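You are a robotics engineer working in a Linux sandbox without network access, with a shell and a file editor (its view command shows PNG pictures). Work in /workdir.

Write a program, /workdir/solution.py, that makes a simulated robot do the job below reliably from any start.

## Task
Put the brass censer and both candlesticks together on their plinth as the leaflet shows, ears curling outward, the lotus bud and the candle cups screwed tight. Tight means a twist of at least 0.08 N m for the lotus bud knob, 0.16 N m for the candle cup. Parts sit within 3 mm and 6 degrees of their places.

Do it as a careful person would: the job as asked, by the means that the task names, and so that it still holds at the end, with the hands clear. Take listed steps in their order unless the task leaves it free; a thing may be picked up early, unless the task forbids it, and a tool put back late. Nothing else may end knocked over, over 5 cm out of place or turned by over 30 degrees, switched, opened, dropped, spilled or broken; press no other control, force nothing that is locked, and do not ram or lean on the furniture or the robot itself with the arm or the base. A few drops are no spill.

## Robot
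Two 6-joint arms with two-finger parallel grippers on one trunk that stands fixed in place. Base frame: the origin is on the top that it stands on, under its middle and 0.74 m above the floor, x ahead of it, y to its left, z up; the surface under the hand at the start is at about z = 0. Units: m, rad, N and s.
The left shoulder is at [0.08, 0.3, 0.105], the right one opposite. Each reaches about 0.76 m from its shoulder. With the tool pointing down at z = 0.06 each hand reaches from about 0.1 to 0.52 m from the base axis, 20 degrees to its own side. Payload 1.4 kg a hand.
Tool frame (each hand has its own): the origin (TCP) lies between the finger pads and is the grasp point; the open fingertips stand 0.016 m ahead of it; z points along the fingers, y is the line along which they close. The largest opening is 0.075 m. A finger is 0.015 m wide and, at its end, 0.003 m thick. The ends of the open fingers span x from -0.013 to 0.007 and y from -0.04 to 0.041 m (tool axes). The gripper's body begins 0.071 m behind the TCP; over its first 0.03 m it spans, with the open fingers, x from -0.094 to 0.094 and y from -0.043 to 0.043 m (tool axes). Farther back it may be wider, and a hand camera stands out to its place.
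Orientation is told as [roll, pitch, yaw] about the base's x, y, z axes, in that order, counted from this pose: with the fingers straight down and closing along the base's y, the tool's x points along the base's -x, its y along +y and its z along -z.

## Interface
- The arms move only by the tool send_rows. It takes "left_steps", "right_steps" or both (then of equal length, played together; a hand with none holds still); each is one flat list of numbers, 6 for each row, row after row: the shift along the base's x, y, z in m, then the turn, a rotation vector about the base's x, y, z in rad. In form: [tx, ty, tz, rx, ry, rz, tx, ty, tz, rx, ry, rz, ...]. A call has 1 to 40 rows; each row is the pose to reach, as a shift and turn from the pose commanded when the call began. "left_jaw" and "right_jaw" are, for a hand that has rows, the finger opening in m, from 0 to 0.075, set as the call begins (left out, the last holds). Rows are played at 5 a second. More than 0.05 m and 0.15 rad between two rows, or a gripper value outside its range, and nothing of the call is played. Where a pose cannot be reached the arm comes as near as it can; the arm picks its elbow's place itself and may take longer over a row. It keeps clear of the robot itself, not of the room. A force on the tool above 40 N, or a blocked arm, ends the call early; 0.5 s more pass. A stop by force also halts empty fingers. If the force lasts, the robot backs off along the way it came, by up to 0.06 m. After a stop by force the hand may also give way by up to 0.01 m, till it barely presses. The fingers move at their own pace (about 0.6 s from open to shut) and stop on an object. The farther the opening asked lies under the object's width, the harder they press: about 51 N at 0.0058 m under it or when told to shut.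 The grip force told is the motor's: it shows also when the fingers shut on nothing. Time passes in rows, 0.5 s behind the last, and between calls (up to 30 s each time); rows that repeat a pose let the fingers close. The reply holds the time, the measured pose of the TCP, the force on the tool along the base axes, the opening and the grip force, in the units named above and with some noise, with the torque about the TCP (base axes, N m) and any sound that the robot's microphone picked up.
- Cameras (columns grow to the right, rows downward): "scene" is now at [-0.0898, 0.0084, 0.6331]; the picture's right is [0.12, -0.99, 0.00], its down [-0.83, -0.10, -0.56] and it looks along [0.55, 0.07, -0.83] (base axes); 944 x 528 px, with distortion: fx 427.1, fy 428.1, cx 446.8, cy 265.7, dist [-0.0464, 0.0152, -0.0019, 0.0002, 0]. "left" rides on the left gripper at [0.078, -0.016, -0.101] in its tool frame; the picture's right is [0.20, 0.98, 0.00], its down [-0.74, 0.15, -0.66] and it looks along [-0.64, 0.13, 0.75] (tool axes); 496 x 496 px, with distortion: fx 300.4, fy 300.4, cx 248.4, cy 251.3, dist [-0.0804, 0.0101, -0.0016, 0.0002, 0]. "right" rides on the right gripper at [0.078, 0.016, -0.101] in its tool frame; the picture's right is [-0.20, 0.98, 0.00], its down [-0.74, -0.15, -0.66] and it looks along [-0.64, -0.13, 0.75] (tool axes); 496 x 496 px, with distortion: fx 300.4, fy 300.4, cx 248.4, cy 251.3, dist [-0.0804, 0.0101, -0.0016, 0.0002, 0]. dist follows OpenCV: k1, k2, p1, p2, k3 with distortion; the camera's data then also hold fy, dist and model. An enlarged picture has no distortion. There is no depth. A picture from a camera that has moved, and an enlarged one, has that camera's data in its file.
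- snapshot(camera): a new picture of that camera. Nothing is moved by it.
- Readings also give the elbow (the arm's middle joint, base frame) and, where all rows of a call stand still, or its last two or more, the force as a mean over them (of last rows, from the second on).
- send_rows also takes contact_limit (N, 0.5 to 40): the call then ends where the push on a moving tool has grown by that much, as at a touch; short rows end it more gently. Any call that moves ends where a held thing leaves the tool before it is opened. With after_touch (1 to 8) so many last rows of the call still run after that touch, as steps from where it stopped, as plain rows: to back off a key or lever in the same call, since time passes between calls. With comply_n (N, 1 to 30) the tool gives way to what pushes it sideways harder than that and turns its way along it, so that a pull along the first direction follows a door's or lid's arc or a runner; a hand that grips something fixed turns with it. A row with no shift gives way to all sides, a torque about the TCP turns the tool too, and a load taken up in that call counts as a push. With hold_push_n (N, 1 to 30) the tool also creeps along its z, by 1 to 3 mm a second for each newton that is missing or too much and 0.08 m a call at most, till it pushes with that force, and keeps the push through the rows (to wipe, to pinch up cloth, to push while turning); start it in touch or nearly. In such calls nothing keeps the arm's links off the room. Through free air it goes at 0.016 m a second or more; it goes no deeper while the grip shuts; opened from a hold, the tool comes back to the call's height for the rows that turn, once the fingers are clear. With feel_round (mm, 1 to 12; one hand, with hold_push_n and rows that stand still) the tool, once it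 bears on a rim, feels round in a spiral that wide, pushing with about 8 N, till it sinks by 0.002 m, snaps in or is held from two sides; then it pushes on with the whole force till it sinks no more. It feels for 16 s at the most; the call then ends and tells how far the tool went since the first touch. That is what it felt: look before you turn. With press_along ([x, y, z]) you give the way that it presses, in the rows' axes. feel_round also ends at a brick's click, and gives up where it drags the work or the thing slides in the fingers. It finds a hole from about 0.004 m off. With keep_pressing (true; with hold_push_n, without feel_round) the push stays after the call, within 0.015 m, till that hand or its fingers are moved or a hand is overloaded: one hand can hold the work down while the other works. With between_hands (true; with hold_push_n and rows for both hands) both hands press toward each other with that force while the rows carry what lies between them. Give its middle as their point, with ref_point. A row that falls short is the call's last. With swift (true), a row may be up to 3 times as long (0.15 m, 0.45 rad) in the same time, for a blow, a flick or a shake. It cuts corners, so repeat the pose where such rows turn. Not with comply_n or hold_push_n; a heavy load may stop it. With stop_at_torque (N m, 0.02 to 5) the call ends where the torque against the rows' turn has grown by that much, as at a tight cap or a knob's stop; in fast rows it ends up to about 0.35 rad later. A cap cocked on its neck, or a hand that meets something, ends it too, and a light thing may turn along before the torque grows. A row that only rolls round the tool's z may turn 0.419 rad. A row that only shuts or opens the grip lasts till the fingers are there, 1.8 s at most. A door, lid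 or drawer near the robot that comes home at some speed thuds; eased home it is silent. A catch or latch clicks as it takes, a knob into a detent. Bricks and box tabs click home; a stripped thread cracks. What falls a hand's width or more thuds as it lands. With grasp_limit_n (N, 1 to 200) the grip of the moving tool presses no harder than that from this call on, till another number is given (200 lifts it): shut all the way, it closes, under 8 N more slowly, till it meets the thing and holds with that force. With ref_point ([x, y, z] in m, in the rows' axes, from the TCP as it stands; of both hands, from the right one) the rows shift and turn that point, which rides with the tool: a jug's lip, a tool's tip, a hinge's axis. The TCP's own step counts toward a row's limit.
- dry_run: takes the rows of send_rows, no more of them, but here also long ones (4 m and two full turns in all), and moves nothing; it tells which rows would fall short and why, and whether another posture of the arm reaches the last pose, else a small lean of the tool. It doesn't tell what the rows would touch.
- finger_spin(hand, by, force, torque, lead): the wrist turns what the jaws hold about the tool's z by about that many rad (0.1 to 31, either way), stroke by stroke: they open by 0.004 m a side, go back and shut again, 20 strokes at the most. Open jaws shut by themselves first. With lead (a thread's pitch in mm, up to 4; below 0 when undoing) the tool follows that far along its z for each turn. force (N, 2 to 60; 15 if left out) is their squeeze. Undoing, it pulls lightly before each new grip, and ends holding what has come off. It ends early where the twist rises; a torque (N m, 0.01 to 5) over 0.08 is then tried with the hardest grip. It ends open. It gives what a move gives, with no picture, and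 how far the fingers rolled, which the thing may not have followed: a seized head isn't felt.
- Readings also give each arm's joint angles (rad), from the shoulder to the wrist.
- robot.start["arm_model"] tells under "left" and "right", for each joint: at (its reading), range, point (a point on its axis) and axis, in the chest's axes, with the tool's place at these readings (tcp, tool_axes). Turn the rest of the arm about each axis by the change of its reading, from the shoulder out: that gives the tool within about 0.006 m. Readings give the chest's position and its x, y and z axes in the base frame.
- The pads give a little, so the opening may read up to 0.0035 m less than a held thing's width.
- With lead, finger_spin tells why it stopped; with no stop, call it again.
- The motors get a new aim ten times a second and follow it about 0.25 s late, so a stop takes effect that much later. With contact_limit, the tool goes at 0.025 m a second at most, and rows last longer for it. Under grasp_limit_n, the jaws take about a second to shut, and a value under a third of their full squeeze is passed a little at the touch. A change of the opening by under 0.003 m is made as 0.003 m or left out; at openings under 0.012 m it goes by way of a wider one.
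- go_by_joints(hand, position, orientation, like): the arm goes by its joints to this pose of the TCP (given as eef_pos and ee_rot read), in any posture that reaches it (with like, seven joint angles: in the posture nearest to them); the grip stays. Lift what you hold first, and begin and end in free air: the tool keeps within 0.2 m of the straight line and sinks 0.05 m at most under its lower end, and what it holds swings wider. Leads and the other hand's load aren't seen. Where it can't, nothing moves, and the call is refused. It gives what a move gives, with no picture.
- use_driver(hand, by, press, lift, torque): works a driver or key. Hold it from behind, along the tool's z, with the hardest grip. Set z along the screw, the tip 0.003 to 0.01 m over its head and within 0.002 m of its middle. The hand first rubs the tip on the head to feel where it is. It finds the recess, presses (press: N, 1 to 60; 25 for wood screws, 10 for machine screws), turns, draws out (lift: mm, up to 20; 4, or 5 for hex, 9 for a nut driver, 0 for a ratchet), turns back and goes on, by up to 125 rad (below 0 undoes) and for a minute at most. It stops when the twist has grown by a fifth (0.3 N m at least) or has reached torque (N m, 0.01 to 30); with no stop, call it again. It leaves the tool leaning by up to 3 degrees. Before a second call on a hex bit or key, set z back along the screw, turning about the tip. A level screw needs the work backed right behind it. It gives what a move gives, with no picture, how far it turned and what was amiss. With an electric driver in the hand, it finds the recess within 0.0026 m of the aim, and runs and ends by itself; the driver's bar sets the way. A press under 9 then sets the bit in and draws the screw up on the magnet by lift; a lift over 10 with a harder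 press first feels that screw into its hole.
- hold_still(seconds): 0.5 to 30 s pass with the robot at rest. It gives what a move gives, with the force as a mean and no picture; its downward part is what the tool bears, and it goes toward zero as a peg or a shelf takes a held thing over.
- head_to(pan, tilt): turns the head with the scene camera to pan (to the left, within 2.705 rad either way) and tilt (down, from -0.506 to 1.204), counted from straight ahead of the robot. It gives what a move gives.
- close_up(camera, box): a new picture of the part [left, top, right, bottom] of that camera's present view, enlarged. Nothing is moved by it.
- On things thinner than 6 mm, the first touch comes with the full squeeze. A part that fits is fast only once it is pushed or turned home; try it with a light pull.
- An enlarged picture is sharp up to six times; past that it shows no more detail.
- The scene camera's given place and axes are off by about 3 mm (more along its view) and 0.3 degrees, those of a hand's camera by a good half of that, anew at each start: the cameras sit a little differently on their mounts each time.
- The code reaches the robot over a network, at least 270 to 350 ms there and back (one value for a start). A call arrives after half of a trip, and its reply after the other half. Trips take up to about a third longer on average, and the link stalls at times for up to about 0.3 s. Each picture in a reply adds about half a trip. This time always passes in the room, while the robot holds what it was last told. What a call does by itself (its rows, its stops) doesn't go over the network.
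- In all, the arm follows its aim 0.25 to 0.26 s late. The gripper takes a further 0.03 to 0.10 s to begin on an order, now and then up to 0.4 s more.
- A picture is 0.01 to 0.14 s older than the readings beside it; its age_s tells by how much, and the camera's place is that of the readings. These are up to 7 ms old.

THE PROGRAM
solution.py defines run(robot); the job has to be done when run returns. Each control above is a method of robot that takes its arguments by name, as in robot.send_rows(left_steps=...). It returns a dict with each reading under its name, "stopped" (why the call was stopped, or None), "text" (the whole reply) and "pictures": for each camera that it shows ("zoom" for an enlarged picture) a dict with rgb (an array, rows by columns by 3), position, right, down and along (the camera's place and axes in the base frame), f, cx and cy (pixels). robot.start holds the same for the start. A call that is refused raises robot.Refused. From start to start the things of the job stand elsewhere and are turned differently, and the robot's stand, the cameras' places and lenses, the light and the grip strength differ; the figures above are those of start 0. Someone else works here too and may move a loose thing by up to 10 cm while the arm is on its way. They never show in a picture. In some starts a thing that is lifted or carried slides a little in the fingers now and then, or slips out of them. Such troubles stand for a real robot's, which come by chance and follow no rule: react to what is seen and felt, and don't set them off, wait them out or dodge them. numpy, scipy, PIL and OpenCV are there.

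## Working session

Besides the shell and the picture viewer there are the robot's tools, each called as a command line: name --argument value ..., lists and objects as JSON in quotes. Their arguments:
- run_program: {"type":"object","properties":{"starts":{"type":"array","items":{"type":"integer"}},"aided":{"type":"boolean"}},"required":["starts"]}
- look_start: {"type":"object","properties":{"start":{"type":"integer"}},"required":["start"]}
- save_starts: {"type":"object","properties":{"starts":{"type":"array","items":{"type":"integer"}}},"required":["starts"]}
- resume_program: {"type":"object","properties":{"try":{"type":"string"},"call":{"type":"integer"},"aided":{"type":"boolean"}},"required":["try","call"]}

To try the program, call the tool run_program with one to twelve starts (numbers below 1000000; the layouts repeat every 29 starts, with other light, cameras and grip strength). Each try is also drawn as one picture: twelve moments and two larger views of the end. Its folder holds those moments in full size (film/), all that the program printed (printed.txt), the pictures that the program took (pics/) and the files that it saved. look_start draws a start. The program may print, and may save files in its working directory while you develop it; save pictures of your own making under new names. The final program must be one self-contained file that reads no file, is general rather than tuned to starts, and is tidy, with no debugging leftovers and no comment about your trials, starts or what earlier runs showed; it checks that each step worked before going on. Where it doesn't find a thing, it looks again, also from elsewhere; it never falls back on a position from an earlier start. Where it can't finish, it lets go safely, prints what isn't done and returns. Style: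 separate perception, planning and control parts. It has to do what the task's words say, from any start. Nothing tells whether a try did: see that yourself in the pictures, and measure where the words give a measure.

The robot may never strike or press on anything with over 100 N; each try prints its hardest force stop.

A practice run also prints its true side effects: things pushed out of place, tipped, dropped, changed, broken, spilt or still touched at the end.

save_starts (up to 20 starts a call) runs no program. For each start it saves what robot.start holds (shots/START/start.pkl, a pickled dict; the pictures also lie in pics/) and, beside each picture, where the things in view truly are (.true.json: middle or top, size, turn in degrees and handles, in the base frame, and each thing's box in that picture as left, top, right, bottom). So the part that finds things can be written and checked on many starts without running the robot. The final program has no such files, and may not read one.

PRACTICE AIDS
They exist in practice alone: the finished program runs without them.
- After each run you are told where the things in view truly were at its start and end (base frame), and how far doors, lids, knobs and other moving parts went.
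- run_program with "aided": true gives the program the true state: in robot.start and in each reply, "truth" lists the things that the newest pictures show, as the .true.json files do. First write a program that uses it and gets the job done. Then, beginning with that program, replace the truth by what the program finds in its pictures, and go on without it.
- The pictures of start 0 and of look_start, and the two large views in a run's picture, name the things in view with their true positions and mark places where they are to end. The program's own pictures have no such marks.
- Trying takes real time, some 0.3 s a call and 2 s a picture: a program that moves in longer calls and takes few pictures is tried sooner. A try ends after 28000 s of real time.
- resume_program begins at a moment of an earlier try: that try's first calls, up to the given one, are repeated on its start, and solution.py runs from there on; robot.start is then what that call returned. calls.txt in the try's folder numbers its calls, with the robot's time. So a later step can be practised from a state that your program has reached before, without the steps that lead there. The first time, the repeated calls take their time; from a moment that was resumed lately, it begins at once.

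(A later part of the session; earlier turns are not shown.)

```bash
        """Takes all force off a part, opens the fingers, and backs off along them."""
        here, hold = self.driver.pose(side), self.engaged.pop(side)
        self.driver.trim[side] = np.zeros(6)
        self.driver.glide(side, here, learn=0, payload=0.0)
        self.driver.set_jaw(side, hold.opening)
        arm = self.driver.arms[side]
        ways = here @ np.array([shift(z=-share * BACK_OFF) for share in (1, 0.75, 0.5, 0.25, 0)])
        self.glide(side, ways[np.argmax(arm.margin(arm.solve(ways)) > 0)], learn=0)

    def get_clear(self):
        """Takes the hands away from the parts that they are at; a gripped part is lifted free."""
        for side in list(self.engaged):
            if self.mover.grip(side):
                here = self.driver.pose(side)
                del self.engaged[side]
                self.glide(side, shift(z=max(self.free_height - here[2, 3], 0)) @ here, 0.006,
                           payload=self.scene.grip.part.shape.mass)
            else:
                self.open_and_leave(side)

    def take(self, move):
        """Picks a loose part up."""
        part, grasp, side = move.part, move.grasp, move.grasp.side
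        self.mover.park(OTHER[side])
        self.approach(side, part.pose @ grasp.pose @ shift(z=-BACK_OFF), grasp.hold.opening)
        self.lookout.locate(part, side)
        spot, tool = self.planner.source(part), part.pose @ grasp.pose
        if not np.isfinite(spot.costs(self.driver.arms[side], grasp.hold, tool[None], strict=0.4)[0]):
            raise Trouble(f"the {part.shape.name} needs another grasp")
        self.planner.shunned.append(tool)
        grip = self.shut_on(part, grasp)
        self.scene.forget(part)
        self.scene.grip, self.free_height = grip, tool[2, 3] + spot.rise
        self.glide(side, shift(z=spot.rise) @ tool, 0.008, payload=part.shape.mass)
        del self.engaged[side]
        self.planner.shunned.pop()
        log("  lifted", mm(difference(self.driver.pose(side), shift(z=spot.rise) @ tool)), self.driver.width(side))  #D
        self.lookout.measure_grip()
        log("  centre", side, (apply(grip.pose, grasp.hold.point) / MM).round(1))  #D

    def hand_over(self, handover):
        """Passes the gripped part to the other hand."""
        giver, taking, part = self.scene.grip.side, handover.taking, self.scene.grip.part
        self.mover.park(taking.side)
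        self.mover.travel(giver, self.driver.arms[giver].solve(handover.tool))
        self.lookout.measure_grip()
        before = self.driver.arms[taking.side].solve(part.pose @ taking.pose @ shift(z=-BACK_OFF))
        self.mover.travel(taking.side, before, taking.hold.opening)
        probe = self.lookout.sight_offered(taking.side)
        grip = self.shut_on(probe, taking)
        self.engaged[giver], grip.part = self.scene.grip.hold, part
        self.scene.grip = grip
        del self.engaged[taking.side]
        self.glide(taking.side, self.driver.pose(taking.side), learn=0, payload=part.shape.mass)
        self.open_and_leave(giver)
        self.mover.park(giver)
        self.lookout.measure_grip()

    def put(self, seat, spin, sweep):
        """Brings the gripped part to a seat, lowers it home, and lets it go."""
        grip, side = self.scene.grip, self.scene.grip.side
        arm = self.driver.arms[side]

        def tool(height, aside=(0, 0)):
            return seat.raised(height) @ shift(*aside) @ turn(2, spin) @ inverse(grip.pose)

        arrivals = np.array([tool(seat.entry + height) for height in (26 * MM, 20 * MM, 14 * MM, HOVER)])
        self.mover.park(OTHER[side])
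        q = arm.solve(arrivals)
        roomy = (arm.margin(q) > JOINT_MARGIN) & (self.mover.gaps(side, np.nan_to_num(q)) > LEAST_GAP)
        self.approach(side, arrivals[np.argmax(roomy) if roomy.any() else -1])
        self.lookout.measure_grip(seat if seat.base else None)
        if not np.isfinite(self.planner.target(seat).costs(arm, grip.hold, tool(0)[None], strict=0.2)[0]):
            raise Trouble(f"the {seat.shape.name} has shifted in the fingers")
        self.engaged[side], self.free_height = grip.hold, tool(seat.entry + HOVER)[2, 3]
        for aside in self.TAPS:
            if seat.base:
                self.line_up(seat, functools.partial(tool, aside=aside))
            if self.lower(seat, functools.partial(tool, aside=aside)):
                break
            self.glide(side, tool(seat.entry + 5 * MM), 0.006, learn=0, payload=seat.shape.mass)
        else:
            raise Trouble(f"the {seat.shape.name} does not go into its seat")
        grip.part.pose = self.driver.pose(side) @ grip.pose
        self.scene.fill(seat, grip.part)
        seat.tight = False
        if seat.twist:
            self.turn(seat, Grasp(side, grip.hold, inverse(grip.pose)), spin, spin - sweep, self.LIGHT_PRESS)
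        self.open_and_leave(side)
        if seat.base:
            self.lookout.inspect(seat, [side])
        else:
            self.lookout.locate(grip.part, side)

    def line_up(self, seat, tool):
        """Holds the gripped part just over its seat, until the pictures show it in line."""
        grip, side = self.scene.grip, self.scene.grip.side

        def miss(height):
            return difference(self.driver.pose(side) @ grip.pose, tool(seat.entry + height) @ grip.pose)

        for heights in ((6 * MM, 4 * MM, 2.5 * MM), (2.5 * MM, 2 * MM), (2 * MM, 2 * MM), (2 * MM, 2 * MM)):
            for height in heights:
                self.glide(side, tool(seat.entry + height), 0.004)
                log("   settle", mm(miss(height)))  #D
                if height < 3 * MM and norm(miss(height)[:2]) < 0.4 * MM:
                    break
            self.lookout.measure_grip(seat)
            log("  miss", mm(miss(height)), self.driver.width(side))  #D
            if norm(miss(height)[:2]) < 0.6 * MM and norm(miss(height)[3:]) < 1.5 * DEG:
                return

    def lower(self, seat, tool):
        """Lowers the gripped part. Returns whether it went home."""
        grip, side = self.scene.grip, self.scene.grip.side
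        home = THREAD * (seat.twist > 0)

        def height():
            return (self.driver.pose(side) @ grip.pose)[2, 3] - seat.pose[2, 3]

        for stage in np.arange(seat.entry - 7 * MM, 5 * MM, -30 * MM):
            self.glide(side, tool(stage), 0.003 if stage > seat.entry - 0.01 else 0.006, learn=0)
            log("  down", round(stage / MM), mm(difference(self.driver.pose(side), tool(stage))))  #D
            if height() > stage + 4.5 * MM:
                return False
        self.glide(side, tool(home - 2 * MM), 0.004, learn=0, payload=-0.1, late=True)
        log("  home", mm(difference(self.driver.pose(side), tool(home))), self.driver.readings[side + "_wrist_force"])  #D
        return height() < home + 2.5 * MM or not seat.base

    def stroke_poses(self, seat, grasp, azimuths):
        return seat.raised(seat.error(seat.part)[1]) @ turn(2, azimuths) @ grasp.pose

    def turn(self, seat, grasp, begin, end, press, limit=None):
        """Shuts on a screwed part and turns it clockwise, pressing down.

        With a limit (N m) the turn ends where the twist reaches it. Returns whether it did.
        """
        side, load = grasp.side, -press / GRAVITY
        self.driver.load_point[side] = apply(inverse(grasp.pose), grasp.hold.point)
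        start = self.stroke_poses(seat, grasp, np.full(6, begin))
        loads = np.interp(range(6), (2, 5), (self.driver.payload[side], load))
        self.mover.check(side, self.driver.trace(side, start, loads, jaw=0.0))
        self.check_width(side, grasp.hold, seat.shape.name)
        azimuths = np.linspace(begin, end, int((begin - end) / (0.05 if limit else 0.125)) + 2)[1:]
        stopped = self.driver.trace(side, self.stroke_poses(seat, grasp, azimuths), stop_at_torque=limit or 0.7)
        local = inverse(seat.pose) @ self.driver.pose(side) @ inverse(grasp.pose)
        log("  turn", press, limit, round(begin / DEG), round(end / DEG), round(wrap(yaw_of(local) - end) / DEG), (local[:3, 3] / MM).round(1), round(lean_of(local) / DEG, 1), stopped, self.driver.readings[side + "_wrist_force"], self.driver.readings[side + "_moment"], self.driver.width(side))  #D
        turned = wrap(begin - yaw_of(local))
        sunk = min(max(turned, 0) / (2 * np.pi) * PITCH, max(seat.error(seat.part)[1], 0))
        seat.part.pose = seat.part.pose @ shift(z=-sunk)
        if stopped and not (limit and "torque" in stopped):
            self.mover.check(side, stopped)
        return bool(stopped) and turned < 25 * DEG

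    def come_round(self, seat, stroke, azimuth):
        """Lets a screwed part go, and takes the open hand around it to an azimuth."""
        grasp, side = stroke.grasp, stroke.grasp.side
        middle = (stroke.begin + stroke.end) / 2
        now = middle + wrap(yaw_of(inverse(seat.pose) @ self.driver.pose(side) @ inverse(grasp.pose)) - middle)
        if self.driver.payload[side]:
            loads = np.linspace(self.driver.payload[side], 0, 3)[1:]
            self.mover.check(side, self.driver.trace(side, self.stroke_poses(seat, grasp, np.full(2, now)), loads))
        azimuths = np.r_[[now] * 3, np.linspace(now, azimuth, int(abs(azimuth - now) / 0.13) + 2)[1:], azimuth]
        self.mover.check(side, self.driver.trace(side, self.stroke_poses(seat, grasp, azimuths), jaw=grasp.hold.opening))

    def engage(self, seat, press, longest):
        """Brings open fingers around a screwed part. Returns the stroke that they are to make."""
        stroke = self.planner.stroke(seat, press, longest)
        if stroke is None:
            raise Trouble(f"no hand can turn the {seat.shape.name}")
        grasp, side = stroke.grasp, stroke.grasp.side
        log("STROKE", side, press, round(np.arccos(-grasp.pose[2, 2]) / DEG), (np.array([stroke.entry, stroke.begin, stroke.end]) / DEG).round(), round(stroke.cost, 1))  #D
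        self.mover.park(OTHER[side])
        self.approach(side, self.stroke_poses(seat, grasp, stroke.entry) @ shift(z=-BACK_OFF), grasp.hold.opening)
        self.lookout.inspect(seat, [side])
        tool = self.stroke_poses(seat, grasp, stroke.entry)
        self.planner.shunned.append(tool)
        self.enter(grasp, tool)
        return stroke

    def disengage(self, seat, stroke):
        self.come_round(seat, stroke, stroke.entry)
        self.open_and_leave(stroke.grasp.side)
        self.planner.shunned.pop()

    def run_down(self, seat):
        """Screws a part down lightly, until it is seen to sit on its base."""
        stroke = self.engage(seat, self.LIGHT_PRESS, 10)
        each, idle = (stroke.begin - stroke.end) / (2 * np.pi) * PITCH, 0
        while (height := seat.error(seat.part)[1]) > 0.5 * MM and idle < 2:
            count = int(min(6, np.ceil(height / each)))
            for _ in range(count):
                self.come_round(seat, stroke, stroke.begin)
                self.turn(seat, stroke.grasp, stroke.begin, stroke.end, self.LIGHT_PRESS * (1 + idle))
            self.come_round(seat, stroke, stroke.entry)
            self.lookout.inspect(seat, [stroke.grasp.side])
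            idle += height - seat.error(seat.part)[1] < 0.3 * count * each
        self.disengage(seat, stroke)
        if height > THREAD - MM:
            self.scene.fill(Seat(seat.shape), seat.part)
        if height > 1.5 * MM:
            raise Trouble(f"the {seat.shape.name} does not screw down")

    def tighten(self, seat):
        """Screws a part home, pressing so that what it sits on bears the twist, until that is felt twice."""
        if seat.error(seat.part)[1] > 0.8 * MM:
            self.run_down(seat)
        stroke, felt = self.engage(seat, self.FIRM_PRESS, 5), 0
        for _ in range(12):
            self.come_round(seat, stroke, stroke.begin)
            held = self.turn(seat, stroke.grasp, stroke.begin, stroke.end, self.FIRM_PRESS, 1.3 * seat.twist)
            felt = felt + 1 if held else 0
            if felt == 2:
                self.come_round(seat, stroke, stroke.begin)
                self.turn(seat, stroke.grasp, stroke.begin, stroke.end, self.FIRM_PRESS, 2.2 * seat.twist)
                break
        self.disengage(seat, stroke)
        self.lookout.inspect(seat, [stroke.grasp.side])
        seat.tight = felt == 2 and seat.error(seat.part)[1] < 1.2 * MM
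        if not seat.tight:
            raise Trouble(f"the {seat.shape.name} is not felt to be tight")


EOF
python3 - <<'EOF'
s=open('/workdir/src/70_look.py').read()
s=s.replace('''    def note_guide(''','''    def sight_offered(self, side):
        """The gripped part as the other hand sees it."""
        part = self.scene.grip.part
        probe = Body(part.shape, part.pose, spread(2, 2, 2, 0.7, 0.7, 0.7))
        self.fit([probe], self.zooms([side], part.box), [part], 6 * MM, "offered")
        if probe.support < LIKELY:
            raise Trouble(f"the {side} hand does not see the {part.shape.name}")
        return probe

    def note_guide(''')
open('/workdir/src/70_look.py','w').write(s)
EOF
cat > src/80_job.py <<'EOF'
# =============================================================================
# The job
# =============================================================================

class Job:
    """Works through the leaflet's steps, always from what the scene is seen to be."""

    TRIES_FOR_A_STEP = 24
    TRIES_WITH_A_GRIP = 4

    def __init__(self, robot):
        rng = np.random.default_rng(0)
        self.driver, self.scene = Driver(robot), Scene()
        self.mover = Mover(self.driver, self.scene, rng)
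        self.lookout = Lookout(self.driver, self.scene, self.mover, rng)
        self.planner = Planner(self.driver.arms, self.scene, rng)
        self.hands = Hands(self.driver, self.scene, self.mover, self.lookout, self.planner)
        self.move, self.sought = None, []

    def assemble(self):
        tries, troubles = collections.Counter(), 0
        while seats := self.scene.pending() or self.final_check():
            tries[seats[0].shape] += 1
            try:
                if troubles:
                    self.recover(troubles)
                self.advance(seats)
                troubles = 0
            except (Trouble, np.linalg.LinAlgError) as trouble:
                log("TROUBLE", trouble)  #D
                troubles += 1
                if tries[seats[0].shape] > self.TRIES_FOR_A_STEP:
                    raise Trouble(str(trouble)) from trouble
            if tries[seats[0].shape] > 2 * self.TRIES_FOR_A_STEP:
                raise Trouble(f"the {seats[0].shape.name} cannot be brought to its seat")
            checkpoint(self)  #D

    def advance(self, seats):
        """Does the next piece of work toward finishing the seats of one step."""
        if self.scene.grip:
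            return self.deliver(self.scene.grip, self.move)
        missing = self.scene.missing()
        if missing and (missing != self.sought or seats[0].shape in missing):
            self.lookout.search()
            self.sought = self.scene.missing()
            if self.scene.pending() != seats:
                return None
        for seat in seats:
            if seat.part:
                return self.hands.tighten(seat)
        self.move = self.planner.next_move(seats)
        log("MOVE", self.move.part.shape.name, self.move.part.pose[:3, 3].round(3), self.move.grasp.side, self.move.part.shape.holds.index(self.move.grasp.hold), round(np.arccos(-self.move.grasp.pose[2, 2]) / DEG), round(self.move.grasp.cost, 1), self.move.seat and (bool(self.move.seat.base), self.move.seat.pose[:3, 3].round(3)))  #D
        return self.hands.take(self.move)

    def deliver(self, grip, move):
        """Brings the gripped part to its seat, by way of the other hand if need be; else sets it down."""
        move.tries += 1
        arm, seat = self.driver.arms[grip.side], move.seat
        if seat and (seat.base is None or seat.base.part) and move.tries <= self.TRIES_WITH_A_GRIP:
            if spin := self.planner.target(seat).spin_for(arm, grip):
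                return self.hands.put(seat, *spin)
            if handover := self.planner.handover(grip, seat):
                log("HANDOVER", round(handover.cost, 1), grip.part.shape.holds.index(handover.taking.hold), handover.tool[:3, 3].round(3))  #D
                return self.hands.hand_over(handover)
        return self.set_down(grip)

    def set_down(self, grip):
        seat = self.planner.place_to_rest(grip)
        log("SET DOWN", seat.pose[:3, 3].round(3))  #D
        self.hands.put(seat, *self.planner.target(seat).spin_for(self.driver.arms[grip.side], grip))

    def recover(self, troubles):
        """Gets the hands clear after trouble; if it lasts, looks at everything anew."""
        self.hands.get_clear()
        if troubles > 1:
            if not self.scene.grip:
                for side in SIDES:
                    self.mover.rise(side)
                    self.mover.park(side)
            self.lookout.check_plinth()
            for direction in self.lookout.HEAD_SEARCH:
                self.lookout.scan(self.driver.turn_head(*direction))

    def final_check(self):
        """Parks the arms and looks the set over. Returns the seats that need more work."""
        with contextlib.suppress(Trouble):
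            self.hands.get_clear()
            for side in SIDES:
                self.mover.park(side)
            self.lookout.scan(self.lookout.face(self.scene.plinth.part.middle, 150) or self.driver.snapshot("scene"))
        return self.scene.pending()

    def let_go(self):
        """Leaves whatever is held on the table, and parks the arms."""
        with contextlib.suppress(Trouble):
            self.hands.get_clear()
        for _ in range(3):
            with contextlib.suppress(Trouble):
                if self.scene.grip:
                    self.set_down(self.scene.grip)
        for side in SIDES:
            with contextlib.suppress(Trouble):
                self.hands.get_clear()
                self.mover.park(side)

    def undone(self):
        return [f"{seat.shape.name} not {'tight' if seat.part else 'in place'}" for seat in self.scene.seats if not seat.done]


def run(robot):
    robot = Recorder(robot)  #D
    job = Job(robot)
    try:
        job.lookout.survey()
        job.assemble()
        print("The censer and both candlesticks are assembled on the plinth.")
    except Trouble as trouble:
        job.let_go()
        print(f"Stopped: {trouble}. Not done: {', '.join(job.undone())}.")


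EOF
sed -i 's/^import contextlib$/import collections\nimport contextlib/' src/00_head.py
python3 - <<'EOF'
s=open('/workdir/dev/rec.py').read()
s=s.replace("log('CHECKPOINT',_REC.n,tag); _P(open(f'ck_{_REC.n}.pkl','wb')).dump(o)","log('CHECKPOINT',_REC.n,tag); f=open(f'ck_{_REC.n}.pkl','wb'); _P(f).dump(o); f.close()")
s=s.replace("        if isinstance(o,View): return ('none',)\n","        if isinstance(o,View): return ('none',)\n        if isinstance(o,np.ndarray) and o.ndim==3 and o.dtype==np.uint8: return ('img',o.shape)\n")
s=s.replace("else _REC if p[0]=='robot' else None","else _REC if p[0]=='robot' else np.zeros(p[1],np.uint8) if p[0]=='img' else None")
s=s.replace("def keep(tag,view,**k):\n    pickle.dump(dict(tag=tag,n=_REC.n,","def keep(tag,view,**k):\n    pickle.dump(dict(tag=tag,n=getattr(view,'n',_REC.n),")
s+='''
_view_of=Driver.view_of
def _vo(s,picture,camera):
    v=_view_of(s,picture,camera); v.n=_REC.n; return v
Driver.view_of=_vo
def log_fit(L,tag,bodies,views,prior,found,without,reach):
    d=L.driver
    pri=[(([(p.corners,p.look,p.give,p.round) for p in n.pieces] if not isinstance(n,str) else n),p,c) for n,p,c in prior]
    pickle.dump(dict(tag='fit',what=tag,n=_REC.n,views=[(v.n,v.camera,v.pose) for v in views],prior=pri,post=[b.pose for b in bodies],support=[b.support for b in bodies],reach=reach,
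        others=[(b.shape.name,b.pose) for b in L.blockers([*bodies,*without]) if b.shape.look!='robot'],frames={s:d.frames(s) for s in SIDES},widths={s:d.width(s) for s in SIDES},gains=d.rig.gains),_VF); _VF.flush()
    log('  ',tag,' | '.join(f"{b.shape.name} {mm(difference(b.pose,p[1]))} {b.support:.2f} {[(len(found[k][0]),round(float(found[k][1].mean()),2)) for k in found if k[1]==i]}" for i,(b,p) in enumerate(zip(bodies,prior))))
'''
open('/workdir/dev/rec.py','w').write(s)
EOF
cat > dev/sv.py <<'EOF'
def run(robot):
    robot=Recorder(robot); job=Job(robot); t0=time.process_time()
    try:
        job.lookout.survey(); sc=job.scene; checkpoint(job,'survey')
        L=[b for b in sc.fixtures if b.shape.name=='leaflet']
        log('LEAFLET',[(b.pose[:3,3].round(3),round(yaw_of(b.pose)/DEG),b.shape.low.round(3),b.shape.high.round(3)) for b in L],'MISSING',[s.name for s in sc.missing()],'cpu',time.process_time()-t0)
        if L:
            P=apply(L[0].pose,L[0].shape.corners); job.lookout.face(P.mean(0),200); keep('leaflet',job.driver.close_up('scene',P,0.0))
        T={}
        for p,t in[(0.9,0.9),(-0.9,0.9),(0,0.95)]:
            job.driver.turn_head(p,t)
            for t in robot.truth or []: T[t['name'],tuple(np.round(t['centre'][:2],2))]=t
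        pickle.dump(list(T.values()),open('truth.pkl','wb'))
        import resource; log('RSS',resource.getrusage(resource.RUSAGE_SELF).ru_maxrss)
    except Exception: log(traceback.format_exc()); print('EXC')
EOF
dev/mk.sh dev/sv.py; python3 -m pyflakes solution.py 2>/dev/null | head
```

```text
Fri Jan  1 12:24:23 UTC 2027
```

```bash
cd /workdir && wc -l src/* dev/rec.py dev/sv.py && cat src/00_head.py src/10_arm.py src/20_shapes.py src/21_parts.py
```

```text
   125 src/00_head.py
   145 src/10_arm.py
   171 src/20_shapes.py
    61 src/21_parts.py
    52 src/22_hand.py
   145 src/23_scene.py
   285 src/30_view.py
   245 src/35_fit.py
   169 src/40_find.py
   145 src/50_plan.py
   207 src/55_grasp.py
   130 src/56_planner.py
   260 src/60_drive.py
   286 src/70_look.py
   280 src/75_hands.py
   121 src/80_job.py
    56 dev/rec.py
    15 dev/sv.py
  2898 total
"""Assembles the brass altar set (censer and two candlesticks) on its plinth.

The file has five parts: geometry, models of the arms and the parts, perception,
planning, and control with the job itself. Lengths are in m, angles in rad, and
poses are 4x4 matrices in the base frame unless a name says otherwise.
"""
import collections
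import contextlib
import copy
import functools
import itertools

import cv2
import numpy as np
import scipy.sparse as sparse
from scipy.linalg import block_diag
from scipy.ndimage import distance_transform_edt
from scipy.sparse.csgraph import dijkstra
from scipy.spatial import ConvexHull
from scipy.spatial.transform import Rotation

cv2.setNumThreads(1)

MM = 1e-3
DEG = np.pi / 180
SIDES = ("left", "right")
OTHER = {"left": "right", "right": "left"}
UP = np.array([0.0, 0.0, 1.0])


class Trouble(Exception):
    """A step did not work; the message says what was seen or felt."""


# =============================================================================
# Geometry
# =============================================================================

def shift(x=0.0, y=0.0, z=0.0):
    pose = np.eye(4)
    pose[:3, 3] = x, y, z
    return pose


def turn(axis, angle):
    """Poses turned about coordinate axis 0, 1 or 2; angle may be an array."""
    angle = np.asarray(angle, float)
    pose = np.zeros(angle.shape + (4, 4))
    i, j = (axis + 1) % 3, (axis + 2) % 3
    pose[..., axis, axis] = pose[..., 3, 3] = 1
    pose[..., i, i] = pose[..., j, j] = np.cos(angle)
    pose[..., j, i] = np.sin(angle)
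    pose[..., i, j] = -np.sin(angle)
    return pose


def make_pose(rotation, position):
    pose = np.eye(4)
    pose[:3, :3], pose[:3, 3] = rotation, position
    return pose


def inverse(pose):
    out = np.zeros_like(pose)
    out[..., :3, :3] = np.swapaxes(pose[..., :3, :3], -1, -2)
    out[..., :3, 3] = -np.einsum("...ij,...j->...i", out[..., :3, :3], pose[..., :3, 3])
    out[..., 3, 3] = 1
    return out


def apply(pose, points):
    """Points (n x 3) or one point, carried by one pose or by each of many."""
    points = np.asarray(points, float)
    if points.ndim == 1:
        return pose[..., :3, :3] @ points + pose[..., :3, 3]
    return points @ np.swapaxes(pose[..., :3, :3], -1, -2) + pose[..., None, :3, 3]


def rotation_of(vector):
    return cv2.Rodrigues(np.asarray(vector, float))[0]


def nudge(pose, step):
    """The pose shifted by step[:3] and turned about its own origin by step[3:]."""
    return make_pose(rotation_of(step[3:]) @ pose[:3, :3], pose[:3, 3] + step[:3])


def difference(pose, origin):
    """The step that nudges origin onto pose."""
    spin = Rotation.from_matrix(pose[:3, :3] @ origin[:3, :3].T).as_rotvec()
    return np.r_[pose[:3, 3] - origin[:3, 3], spin]


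def norm(vectors):
    return np.linalg.norm(vectors, axis=-1)


def unit(vectors):
    return vectors / np.maximum(norm(vectors), 1e-12)[..., None]


def wrap(angle):
    return (angle + np.pi) % (2 * np.pi) - np.pi


def yaw_of(pose):
    return np.arctan2(pose[1, 0], pose[0, 0])


def lean_of(pose):
    return np.arccos(np.clip(pose[2, 2], -1, 1))


def standing(x, y, z=0.0, yaw=0.0):
    return shift(x, y, z) @ turn(2, yaw)


FINGERS_DOWN = np.diag([-1.0, 1.0, -1.0, 1.0])


def tool_pose(position, heading, tilt):
    """A tool whose fingers close level and lean from straight down toward heading."""
    return shift(*position) @ turn(2, heading) @ turn(1, -tilt) @ FINGERS_DOWN


# =============================================================================
# Models: the arms
# =============================================================================

JOINT_RANGE = np.array([[-2.583, 3.019], [-1.536, 2.059], [0.035, 3.054],
                        [-1.536, 1.536], [0.035, 3.107], [-2.059, 2.059]])
UPPER_ARM, FOREARM, FOREARM_RISE, WRIST, HAND, HAND_OFFSET = 0.264, 0.245, 0.06, 0.0739, 0.1663, 0.044
SHOULDER_HEIGHT, SHOULDER_OFFSET = 0.1051, 0.02
JOINT_AXES = (2, 1, 1, 1, 0, 2)
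JOINT_STIFFNESS = np.array([80.0, 80.0, 80.0, 10.0, 10.0, 10.0])
GRAVITY = 9.81
LINK_MASSES = ((1, 1.47, (0, 0, 0.13)), (2, 0.98, (-0.04, 0, 0.12)), (3, 0.47, (0, 0, 0.04)),
               (4, 0.40, (0, 0, 0.02)), (5, 0.70, (0.01, 0, 0.08)))


class Arm:
    """Kinematics of one arm: as its motors tell it, and with its calibrated errors.

    The errors are a small shift and turn before each joint and at the tool,
    then each joint's give under load, then each joint's backlash.
    """

    ERROR_MEAN = np.r_[np.zeros(4), -0.9, np.zeros(37), [0, 0.04, 0.07, 0.21, 0.35, 0.3],
                       [0.14, 0.1, 0.1, 0.15, 0.12, 0.1]] * DEG

    def __init__(self, side):
        self.side = side
        self.sign = 1 if side == "left" else -1
        self.base = np.array([0.06, 0.3 * self.sign, SHOULDER_HEIGHT])
        self.links = [shift(*self.base), shift(SHOULDER_OFFSET), shift(z=UPPER_ARM),
                      shift(-FOREARM_RISE, 0, FOREARM), shift(z=WRIST), shift(), shift(HAND_OFFSET, 0, HAND)]
        self.senses = np.array([-self.sign, 1, 1, 1, -self.sign, -self.sign])
        self.zeros = np.array([0, 0, 0, 0, np.pi / 2, 0])
        self.set_errors(self.ERROR_MEAN)

    @staticmethod
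    def error_spread():
        links = np.tile(np.r_[[0.7 * MM] * 3, [0.25 * DEG] * 3], (7, 1))
        links[0] = [6 * MM] * 3 + [0.7 * DEG] * 3
        links[6] = [2 * MM] * 3 + [0.7 * DEG] * 3
        for joint, axis in enumerate(JOINT_AXES):
            links[joint, 3 + axis] = 1.5 * DEG
        return np.r_[links.ravel(), np.array([1e-3, 0.02, 0.04, 0.1, 0.15, 0.1]) * DEG, [0.04 * DEG] * 6]

    def set_errors(self, errors):
        self.errors = np.array(errors)
        self.true_links = [link @ nudge(np.eye(4), step)
                           for link, step in zip(self.links, self.errors[:42].reshape(7, 6))]

    def frames(self, q, links=None):
        """Each joint's frame after its turn, then the tool's; q may be n x 6."""
        links = links or self.links
        angles = (np.asarray(q) - self.zeros) * self.senses
        frames, pose = [], np.eye(4)
        for joint, axis in enumerate(JOINT_AXES):
            pose = pose @ links[joint] @ turn(axis, angles[..., joint])
            frames.append(pose)
        return frames + [pose @ links[6]]

    def forward(self, q):
        return self.frames(q)[6]

    def backward(self, pose):
        """Joint angles for one pose or many; NaN where the arm is too short."""
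        wrist = apply(pose, [-HAND_OFFSET, 0, -HAND]) - self.base
        heading = np.arctan2(wrist[..., 1], wrist[..., 0])
        local = turn(2, -heading) @ pose
        pitch = np.arctan2(local[..., 0, 2], local[..., 2, 2]) % (2 * np.pi)
        sway = np.arcsin(np.clip(-local[..., 1, 2], -1, 1))
        rest = turn(0, -sway) @ turn(1, -pitch) @ local
        out = norm(wrist[..., :2]) - SHOULDER_OFFSET - WRIST * np.sin(pitch)
        up = wrist[..., 2] - WRIST * np.cos(pitch)
        forearm = np.hypot(FOREARM, FOREARM_RISE)
        cosine = (out ** 2 + up ** 2 - UPPER_ARM ** 2 - forearm ** 2) / (2 * UPPER_ARM * forearm)
        bend = np.where(abs(cosine) < 0.985, np.arccos(np.clip(cosine, -1, 1)), np.nan)
        shoulder = np.arctan2(out, up) - np.arctan2(forearm * np.sin(bend), UPPER_ARM + forearm * cosine)
        elbow = bend + np.arctan2(FOREARM_RISE, FOREARM)
        roll = np.arctan2(rest[..., 1, 0], rest[..., 0, 0])
        return np.stack([heading, shoulder, elbow, pitch - shoulder - elbow, sway, roll], -1) * self.senses + self.zeros

    @staticmethod
    def margin(q):
        """How far joint angles are from the nearest joint's end; negative if out of reach."""
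        return np.nan_to_num(np.minimum(q - JOINT_RANGE[:, 0], JOINT_RANGE[:, 1] - q), nan=-1).min(-1)

    def joint_lines(self, frames):
        axes = np.stack([f[..., :3, a] * s for f, a, s in zip(frames, JOINT_AXES, self.senses)], -2)
        return axes, np.stack([f[..., :3, 3] for f in frames[:6]], -2)

    def jacobian(self, q, point=None):
        """Step of the tool (or of a point on it) for each joint's turn, 6 x 6."""
        frames = self.frames(q)
        axes, origins = self.joint_lines(frames)
        point = frames[6][:3, 3] if point is None else point
        return np.r_[np.cross(axes, point - origins).T, axes.T]

    def lead(self, q, point, force, moment=0.0):
        """How far each motor's aim has to lead it, to exert a force at a point in the tool's frame."""
        frames = self.frames(q)
        axes, origins = self.joint_lines(frames)
        levers = apply(frames[6], point)[..., None, :] - origins
        moments = np.cross(levers, np.asarray(force)[..., None, :]) + moment
        return (moments * axes).sum(-1) / JOINT_STIFFNESS

    def load_terms(self, q, lag, payload):
        """Gravity's torque on each joint, and the side of its backlash that it rests on."""
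        frames = self.frames(q)
        axes, origins = self.joint_lines(frames)
        torque = np.zeros(np.shape(q))
        for link, mass, middle in LINK_MASSES + ((6, payload, (0, 0, 0)),):
            lever = apply(frames[link], middle)[..., None, :] - origins
            moments = GRAVITY * np.expand_dims(mass, -1) * np.cross(lever, axes)[..., 2]
            torque[..., :link + 1] += moments[..., :link + 1]
        rest = np.tanh(torque / 0.06)
        rest[..., 0] = lag
        return torque, rest

    def true_frames(self, q, lag=0.0, payload=0.0):
        """Frames with the errors. lag (-1 to 1) is where the first joint lies in its backlash."""
        torque, rest = self.load_terms(q, lag, payload)
        return self.frames(q + self.errors[42:48] * torque + self.errors[48:] * rest, self.true_links)

    def true_pose(self, q, lag=0.0, payload=0.0):
        return self.true_frames(q, lag, payload)[6]

    def solve(self, pose, lag=0.0, payload=0.0, rounds=4):
        """Motor angles that truly bring the tool to one pose or many; NaN if none do."""
        q = goal = self.backward(pose)
        for _ in range(rounds):
            q = q + wrap(goal - self.backward(self.true_pose(q, lag, payload)))
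        return q

    def error_jacobian(self, q, lag, point):
        """Step of a point on the tool for each of the error terms."""
        frames = self.true_frames(q, lag)
        columns = []
        for parent, link in zip([np.eye(4)] + frames[:6], self.true_links):
            frame = parent @ link
            axes = parent[:3, :3].T
            columns += [np.c_[axes, np.zeros((3, 3))], np.c_[np.cross(axes, point - frame[:3, 3]), axes]]
        by_joint = self.jacobian(q, point).T
        columns += [by_joint * term[:, None] for term in self.load_terms(q, lag, 0.0)]
        return np.vstack(columns).T


# =============================================================================
# Models: the parts and the gripper
# =============================================================================

class Piece:
    """A convex piece of a shape.

    look names its material. give tells how far (as a share of its radius) its
    outline may lie inside the model, as on flutes; None keeps it out of fits.
    """

    def __init__(self, corners, look="brass", give=0.0, round_=False):
        self.corners, self.look, self.give, self.round = np.asarray(corners, float), look, give, round_

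    def planes(self):
        return np.unique(ConvexHull(self.corners).equations.round(7), axis=0)

    def distance(self, points):
        """At least how far points are from the piece; negative inside it."""
        return (points @ self.planes[:, :3].T + self.planes[:, 3]).max(-1)

    def skin(self, gap):
        """Points about gap apart all over the surface."""
        points = [self.corners]
        for a, b, c in self.corners[ConvexHull(self.corners).simplices]:
            steps = int(2 * norm(np.array([b - a, c - b, a - c])).max() / gap) + 1
            i, j = np.tril_indices(steps + 1)
            points.append(a + np.outer(i / steps, b - a) + np.outer(j / steps, c - b))
        points = np.concatenate(points)
        kept = np.unique(np.round(points / gap).astype(int), axis=0, return_index=True)[1]
        return points[np.union1d(kept, np.arange(8 * (len(self.corners) <= 16)))]


def lathe(profile, look="brass", give=0.0, sides=40):
    """Pieces of a body of revolution from its (radius, height) corners in mm."""
    angles = np.arange(sides) * 2 * np.pi / sides
    rings = [np.c_[r * np.cos(angles), r * np.sin(angles), np.full(sides, z)] * MM for r, z in profile]
    return [Piece(np.r_[a, b], look, give, True) for a, b in zip(rings, rings[1:]) if a[0, 2] != b[0, 2]]


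def block(xs, ys, zs, look="brass", give=0.0):
    """A box from its spans in mm; a single number is a span centred on zero."""
    spans = [(-s / 2, s / 2) if np.isscalar(s) else s for s in (xs, ys, zs)]
    return [Piece(np.array(list(itertools.product(*spans))) * MM, look, give)]


def plate(outline, thickness):
    """A convex outline of (x, z) corners in mm, made thick along y."""
    return [Piece(np.array([(x, y, z) for x, z in outline for y in (-thickness / 2, thickness / 2)]) * MM)]


class Shape:
    """A rigid thing. Its origin is the middle of its underside and z is its axis.

    period is the turn about z after which it looks the same; 0 if it is round.
    """

    def __init__(self, name, pieces, period=0.0, mass=0.0, holds=(), gap=6 * MM):
        self.name, self.pieces, self.period, self.mass, self.holds, self.gap = name, pieces, period, mass, holds, gap
        self.corners = np.concatenate([piece.corners for piece in pieces])
        self.low, self.high = self.corners.min(0), self.corners.max(0)
        self.middle = (self.low + self.high) / 2
        self.radius = norm(self.corners - self.middle).max()
        self.box = np.array(list(itertools.product(*zip(self.low, self.high))))
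        self.look = pieces[0].look

    def centre(self):
        """About where its weight acts."""
        return np.average([piece.corners.mean(0) for piece in self.pieces], 0,
                          [ConvexHull(piece.corners).volume for piece in self.pieces])

    def rests(self):
        """The different poses in which it can lie on a level top, its centre over the origin."""
        arms = self.corners - self.centre
        rocking = rotation_of([0.02, 0.03, 0.01]) @ np.array(list(itertools.product((-1, 1), repeat=3))).T * 1.5 * DEG
        downs = []
        for down in sorted(ConvexHull(self.corners).equations[:, :3], key=lambda normal: normal[2]):
            twins = down * [[1, 1, 1], [-1, -1, 1] if self.period == np.pi else [1, 1, 1]]
            known = any(abs(other[2] - down[2]) < 0.1 if self.period == 0 else (twins @ other).max() > 0.95
                        for other in downs)
            if not known and (arms @ unit(down + rocking.T).T).max(0).min() > (arms @ down).max() - 0.01 * MM:
                downs.append(down)
        return [make_pose(Rotation.align_vectors([-UP], [down])[0].as_matrix(), UP * (arms @ down).max())
                @ shift(*-self.centre) for down in downs]

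    def turned(self, rest, step):
        """A rest turned about the vertical in steps, through all the ways in which it looks different."""
        span = self.period if abs(rest[2, 2]) > 0.999 else 2 * np.pi
        return turn(2, np.arange(0, max(span - 1e-6, 1e-6), step)) @ rest

    def field(self):
        """Distances to the shape on a grid around it: first corner, cell size, values."""
        cell = max(1.25 * MM, (np.prod(self.high - self.low + 0.03) / 3e5) ** (1 / 3))
        corner = self.low - 0.015
        filled = np.zeros(np.ceil((self.high + 0.015 - corner) / cell).astype(int) + 1, bool)
        for piece in self.pieces:
            spans = tuple(slice(int(a), int(b) + 2) for a, b in
                          zip((piece.corners.min(0) - corner) / cell, (piece.corners.max(0) - corner) / cell))
            points = np.moveaxis(np.mgrid[spans], 0, -1) * cell + corner
            filled[spans] |= piece.distance(points) < 0.4 * cell
        return corner, cell, (distance_transform_edt(~filled) * cell).astype(np.float32)

    def distance(self, points):
        """How far points in the shape's frame are from it."""
        if len(self.pieces) <= 2 and not self.pieces[0].round:
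            return np.min([piece.distance(points) for piece in self.pieces], 0)
        corner, cell, values = self.field
        place = (points - corner) / cell
        within = np.clip(place, 0, np.array(values.shape) - 1)
        index = (within + 0.5).astype(int)
        return np.hypot(values[index[..., 0], index[..., 1], index[..., 2]], norm(place - within) * cell)

    def clusters(self):
        """The surface as groups of points: (middle, radius, points) for each."""
        groups = [piece.skin(self.gap) for piece in self.pieces]
        if self.holds:
            groups = [np.concatenate(groups)]
        return [(g.mean(0), norm(g - g.mean(0)).max(), g) for g in groups]

    def grasps(self):
        """Tool poses in the shape's frame, by hold, lean and azimuth; NaN where a hold has none."""
        return np.array([hold.tool_poses() for hold in self.holds])


LEANS = np.arange(-127.5, 136, 7.5) * DEG
AZIMUTHS = np.arange(24) * 15 * DEG
FINGER_END = 15.5 * MM
WIDE_OPEN = 75 * MM


class Hold:
    """A place to grip a shape, in mm.

    point lies midway between the two pads, which are width apart. The fingers' ends
    reach depth below it. every is the turn (degrees) between the azimuths that fit.
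    """

    def __init__(self, point, width, depth, every=15, first=0, cost=0.0):
        self.point, self.width, self.depth = np.array(point) * MM, width * MM, depth * MM
        self.fits = (np.round(AZIMUTHS / DEG) - first) % every == 0
        self.opening = min(WIDE_OPEN, self.width + 18 * MM)
        self.cost = cost

    def tool_pose(self, lean, azimuth):
        """The tool in the shape's frame, leaning from the shape's axis toward azimuth."""
        pad = shift((self.depth - 6 * MM) * np.sin(lean), 0,
                    max(self.depth * np.cos(lean), min(self.depth, 7 * MM)) - FINGER_END)
        return shift(*self.point) @ turn(2, azimuth) @ turn(1, -lean) @ FINGERS_DOWN @ pad

    def tool_poses(self):
        poses = np.array([self.tool_pose(lean, AZIMUTHS) for lean in LEANS])
        poses[:, ~self.fits] = np.nan
        return poses


def bar(rungs, thickness):
    """A flat curved bar from rungs across it, each (x, z, x, z) in mm."""
    return sum((plate(np.reshape([a, b], (4, 2)), thickness) for a, b in zip(rungs, rungs[1:])), [])


def disc(x, z, radius, thickness):
    angles = np.arange(24) * np.pi / 12
    return plate(np.c_[x + radius * np.cos(angles), z + radius * np.sin(angles)], thickness)


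def rounded_board(length, width, bottom, top, radius):
    layers = ((0, 2, 1), (2, 0, 1), (2, 2, 0), (0.85, 0.85, 0.42))
    corners = [block(length - a * radius, width - b * radius, (bottom + c * radius, top - c * radius))[0].corners
               for a, b, c in layers]
    return [Piece(np.concatenate(corners), "wood")]


PLINTH_TOP = 20.5 * MM
RING_OFFSET = 131.7 * MM
SOCKET_OFFSET = 52.5 * MM
THREAD, PITCH = 6.2 * MM, 1 * MM

PLINTH = Shape("plinth", rounded_board(360, 110, 8, 20.5, 2.3) + block(334, 70, (20.5, 25), "wood", None), np.pi)
STAND = Shape("censer stand",
              block(80, 56, (0, 7.5)) + block(66.8, 44.6, (7.5, 12.5))
              + lathe([(20.4, 12.5), (13.3, 22), (12, 28), (13.9, 36), (22, 43), (22, 45)]) + block(23.8, 13.4, (45, 55)),
              np.pi, 0.37, [Hold((0, 0, 44), 44, 13)])
BOWL = Shape("censer bowl",
             block(37, 31, (0, 10))
             + lathe([(21, 10), (27.1, 15), (35.8, 20), (42.4, 31), (43.5, 38), (42.6, 47), (35.4, 58), (25, 65)], give=0.02)
             + lathe([(27.9, 65), (27.9, 75)]) + block((43, 61.4), 15.7, (28, 51.5)) + block((-61.4, -43), 15.7, (28, 51.5)),
             np.pi, 0.55, [Hold((0, 0, 70), 55.8, 3.5)])
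LID = Shape("censer lid",
            lathe([(23, 0), (23, 7), (28.5, 7), (28.5, 15)])
            + lathe([(28.5, 15), (24.6, 20.4), (19.3, 26.4), (14.9, 30.3), (10, 32)], give=0.02)
            + lathe([(10, 32), (10, 35), (3, 35), (3, 42), (2, 43)]),
            0, 0.15, [Hold((0, 0, 11), 57, 4)])
KNOB = Shape("lotus bud",
             lathe([(10.5, 0), (10.5, 3), (7, 6), (7, 9)])
             + lathe([(7, 9), (11.4, 14), (12, 19), (10.2, 27), (5, 35), (0.9, 40)], give=0.04),
             0, 0.05, [Hold((0, 0, 18), 24, 8)])
EAR = Shape("censer ear",
            block(9.5, 8, (0, 23.5)) + disc(20.2, 75.8, 9.5, 8)
            + bar([(-4.8, 23.5, 4.8, 23.5), (-3, 36, 8.2, 37), (-5, 52, 7.6, 51), (-3.6, 63, 9.7, 59),
                   (0.3, 72.5, 12.4, 64), (7, 79.2, 15, 65.9), (14.5, 84, 18, 67.5)], 7.6),
            2 * np.pi, 0.06,
            [Hold((2.4, 0, 36), 8, 7, 180), Hold((2, 0, 55), 8, 9, 180), Hold((20, 0, 75.5), 10, 8, 180),
             Hold((2, 0, 38), 12.5, 5, 180, 90, 0.3), Hold((1.5, 0, 49), 13, 6, 180, 90, 0.2),
             Hold((1.5, 0, 49), 13, 2.5, 180, 90, 0.6)])
FOOT = Shape("candlestick foot",
             lathe([(29.2, 0), (29.2, 6.2), (11.4, 24.5), (11.4, 35.7)])
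             + lathe([(3, 35.7), (3, 147), (2, 148)], "steel"),
             0, 0.27, [Hold((0, 0, 85), 6, 12), Hold((0, 0, 105), 6, 12, cost=0.2), Hold((0, 0, 30), 23, 4, cost=0.5)])
STEM = Shape("fluted stem",
             lathe([(13.5, 0), (13.5, 3), (10.2, 5.8)])
             + lathe([(10.2, 5.8), (16.5, 12), (17.8, 18), (17.4, 24), (14.6, 31), (9.4, 40.8)], give=0.03)
             + lathe([(9.4, 40.8), (9.4, 44.4), (12, 47), (12, 50)]),
             0, 0.16, [Hold((0, 0, 48.5), 24, 9), Hold((0, 0, 20), 35.6, 7, cost=0.6)])
PAN = Shape("drip pan", lathe([(12, 0), (40, 3.3), (40, 5), (11.5, 5), (11.5, 16)]),
            0, 0.15, [Hold((0, 0, 11), 23, 4)])
NECK = Shape("plain neck",
             lathe([(12.5, 0), (12.5, 3), (8.5, 6), (8.5, 16), (11.5, 19), (8.5, 22), (8.5, 32), (12.5, 35), (12.5, 38)]),
             0, 0.08, [Hold((0, 0, 36.5), 25, 13), Hold((0, 0, 21), 24, 7, cost=0.6)])
CUP = Shape("candle cup", lathe([(11.5, 0), (11.5, 3), (9, 5), (9, 8.5), (13.5, 13.5), (13.7, 28), (17, 32), (17, 34)]),
            0, 0.08, [Hold((0, 0, 33), 34, 12), Hold((0, 0, 26), 33, 7, cost=0.6)])
EAR_POST = Shape("ear block", block(56, 32, (0, 5), "wood") + block(25, 24, (5, 26), "wood"), np.pi)
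POST = Shape("camera post", lathe([(66, 0), (66, 34)], "robot", None, 12)
             + block((-76, 41), 82, (30, 700), "robot", None))
PARTS = (STAND, BOWL, LID, KNOB, EAR, FOOT, STEM, PAN, NECK, CUP)
```

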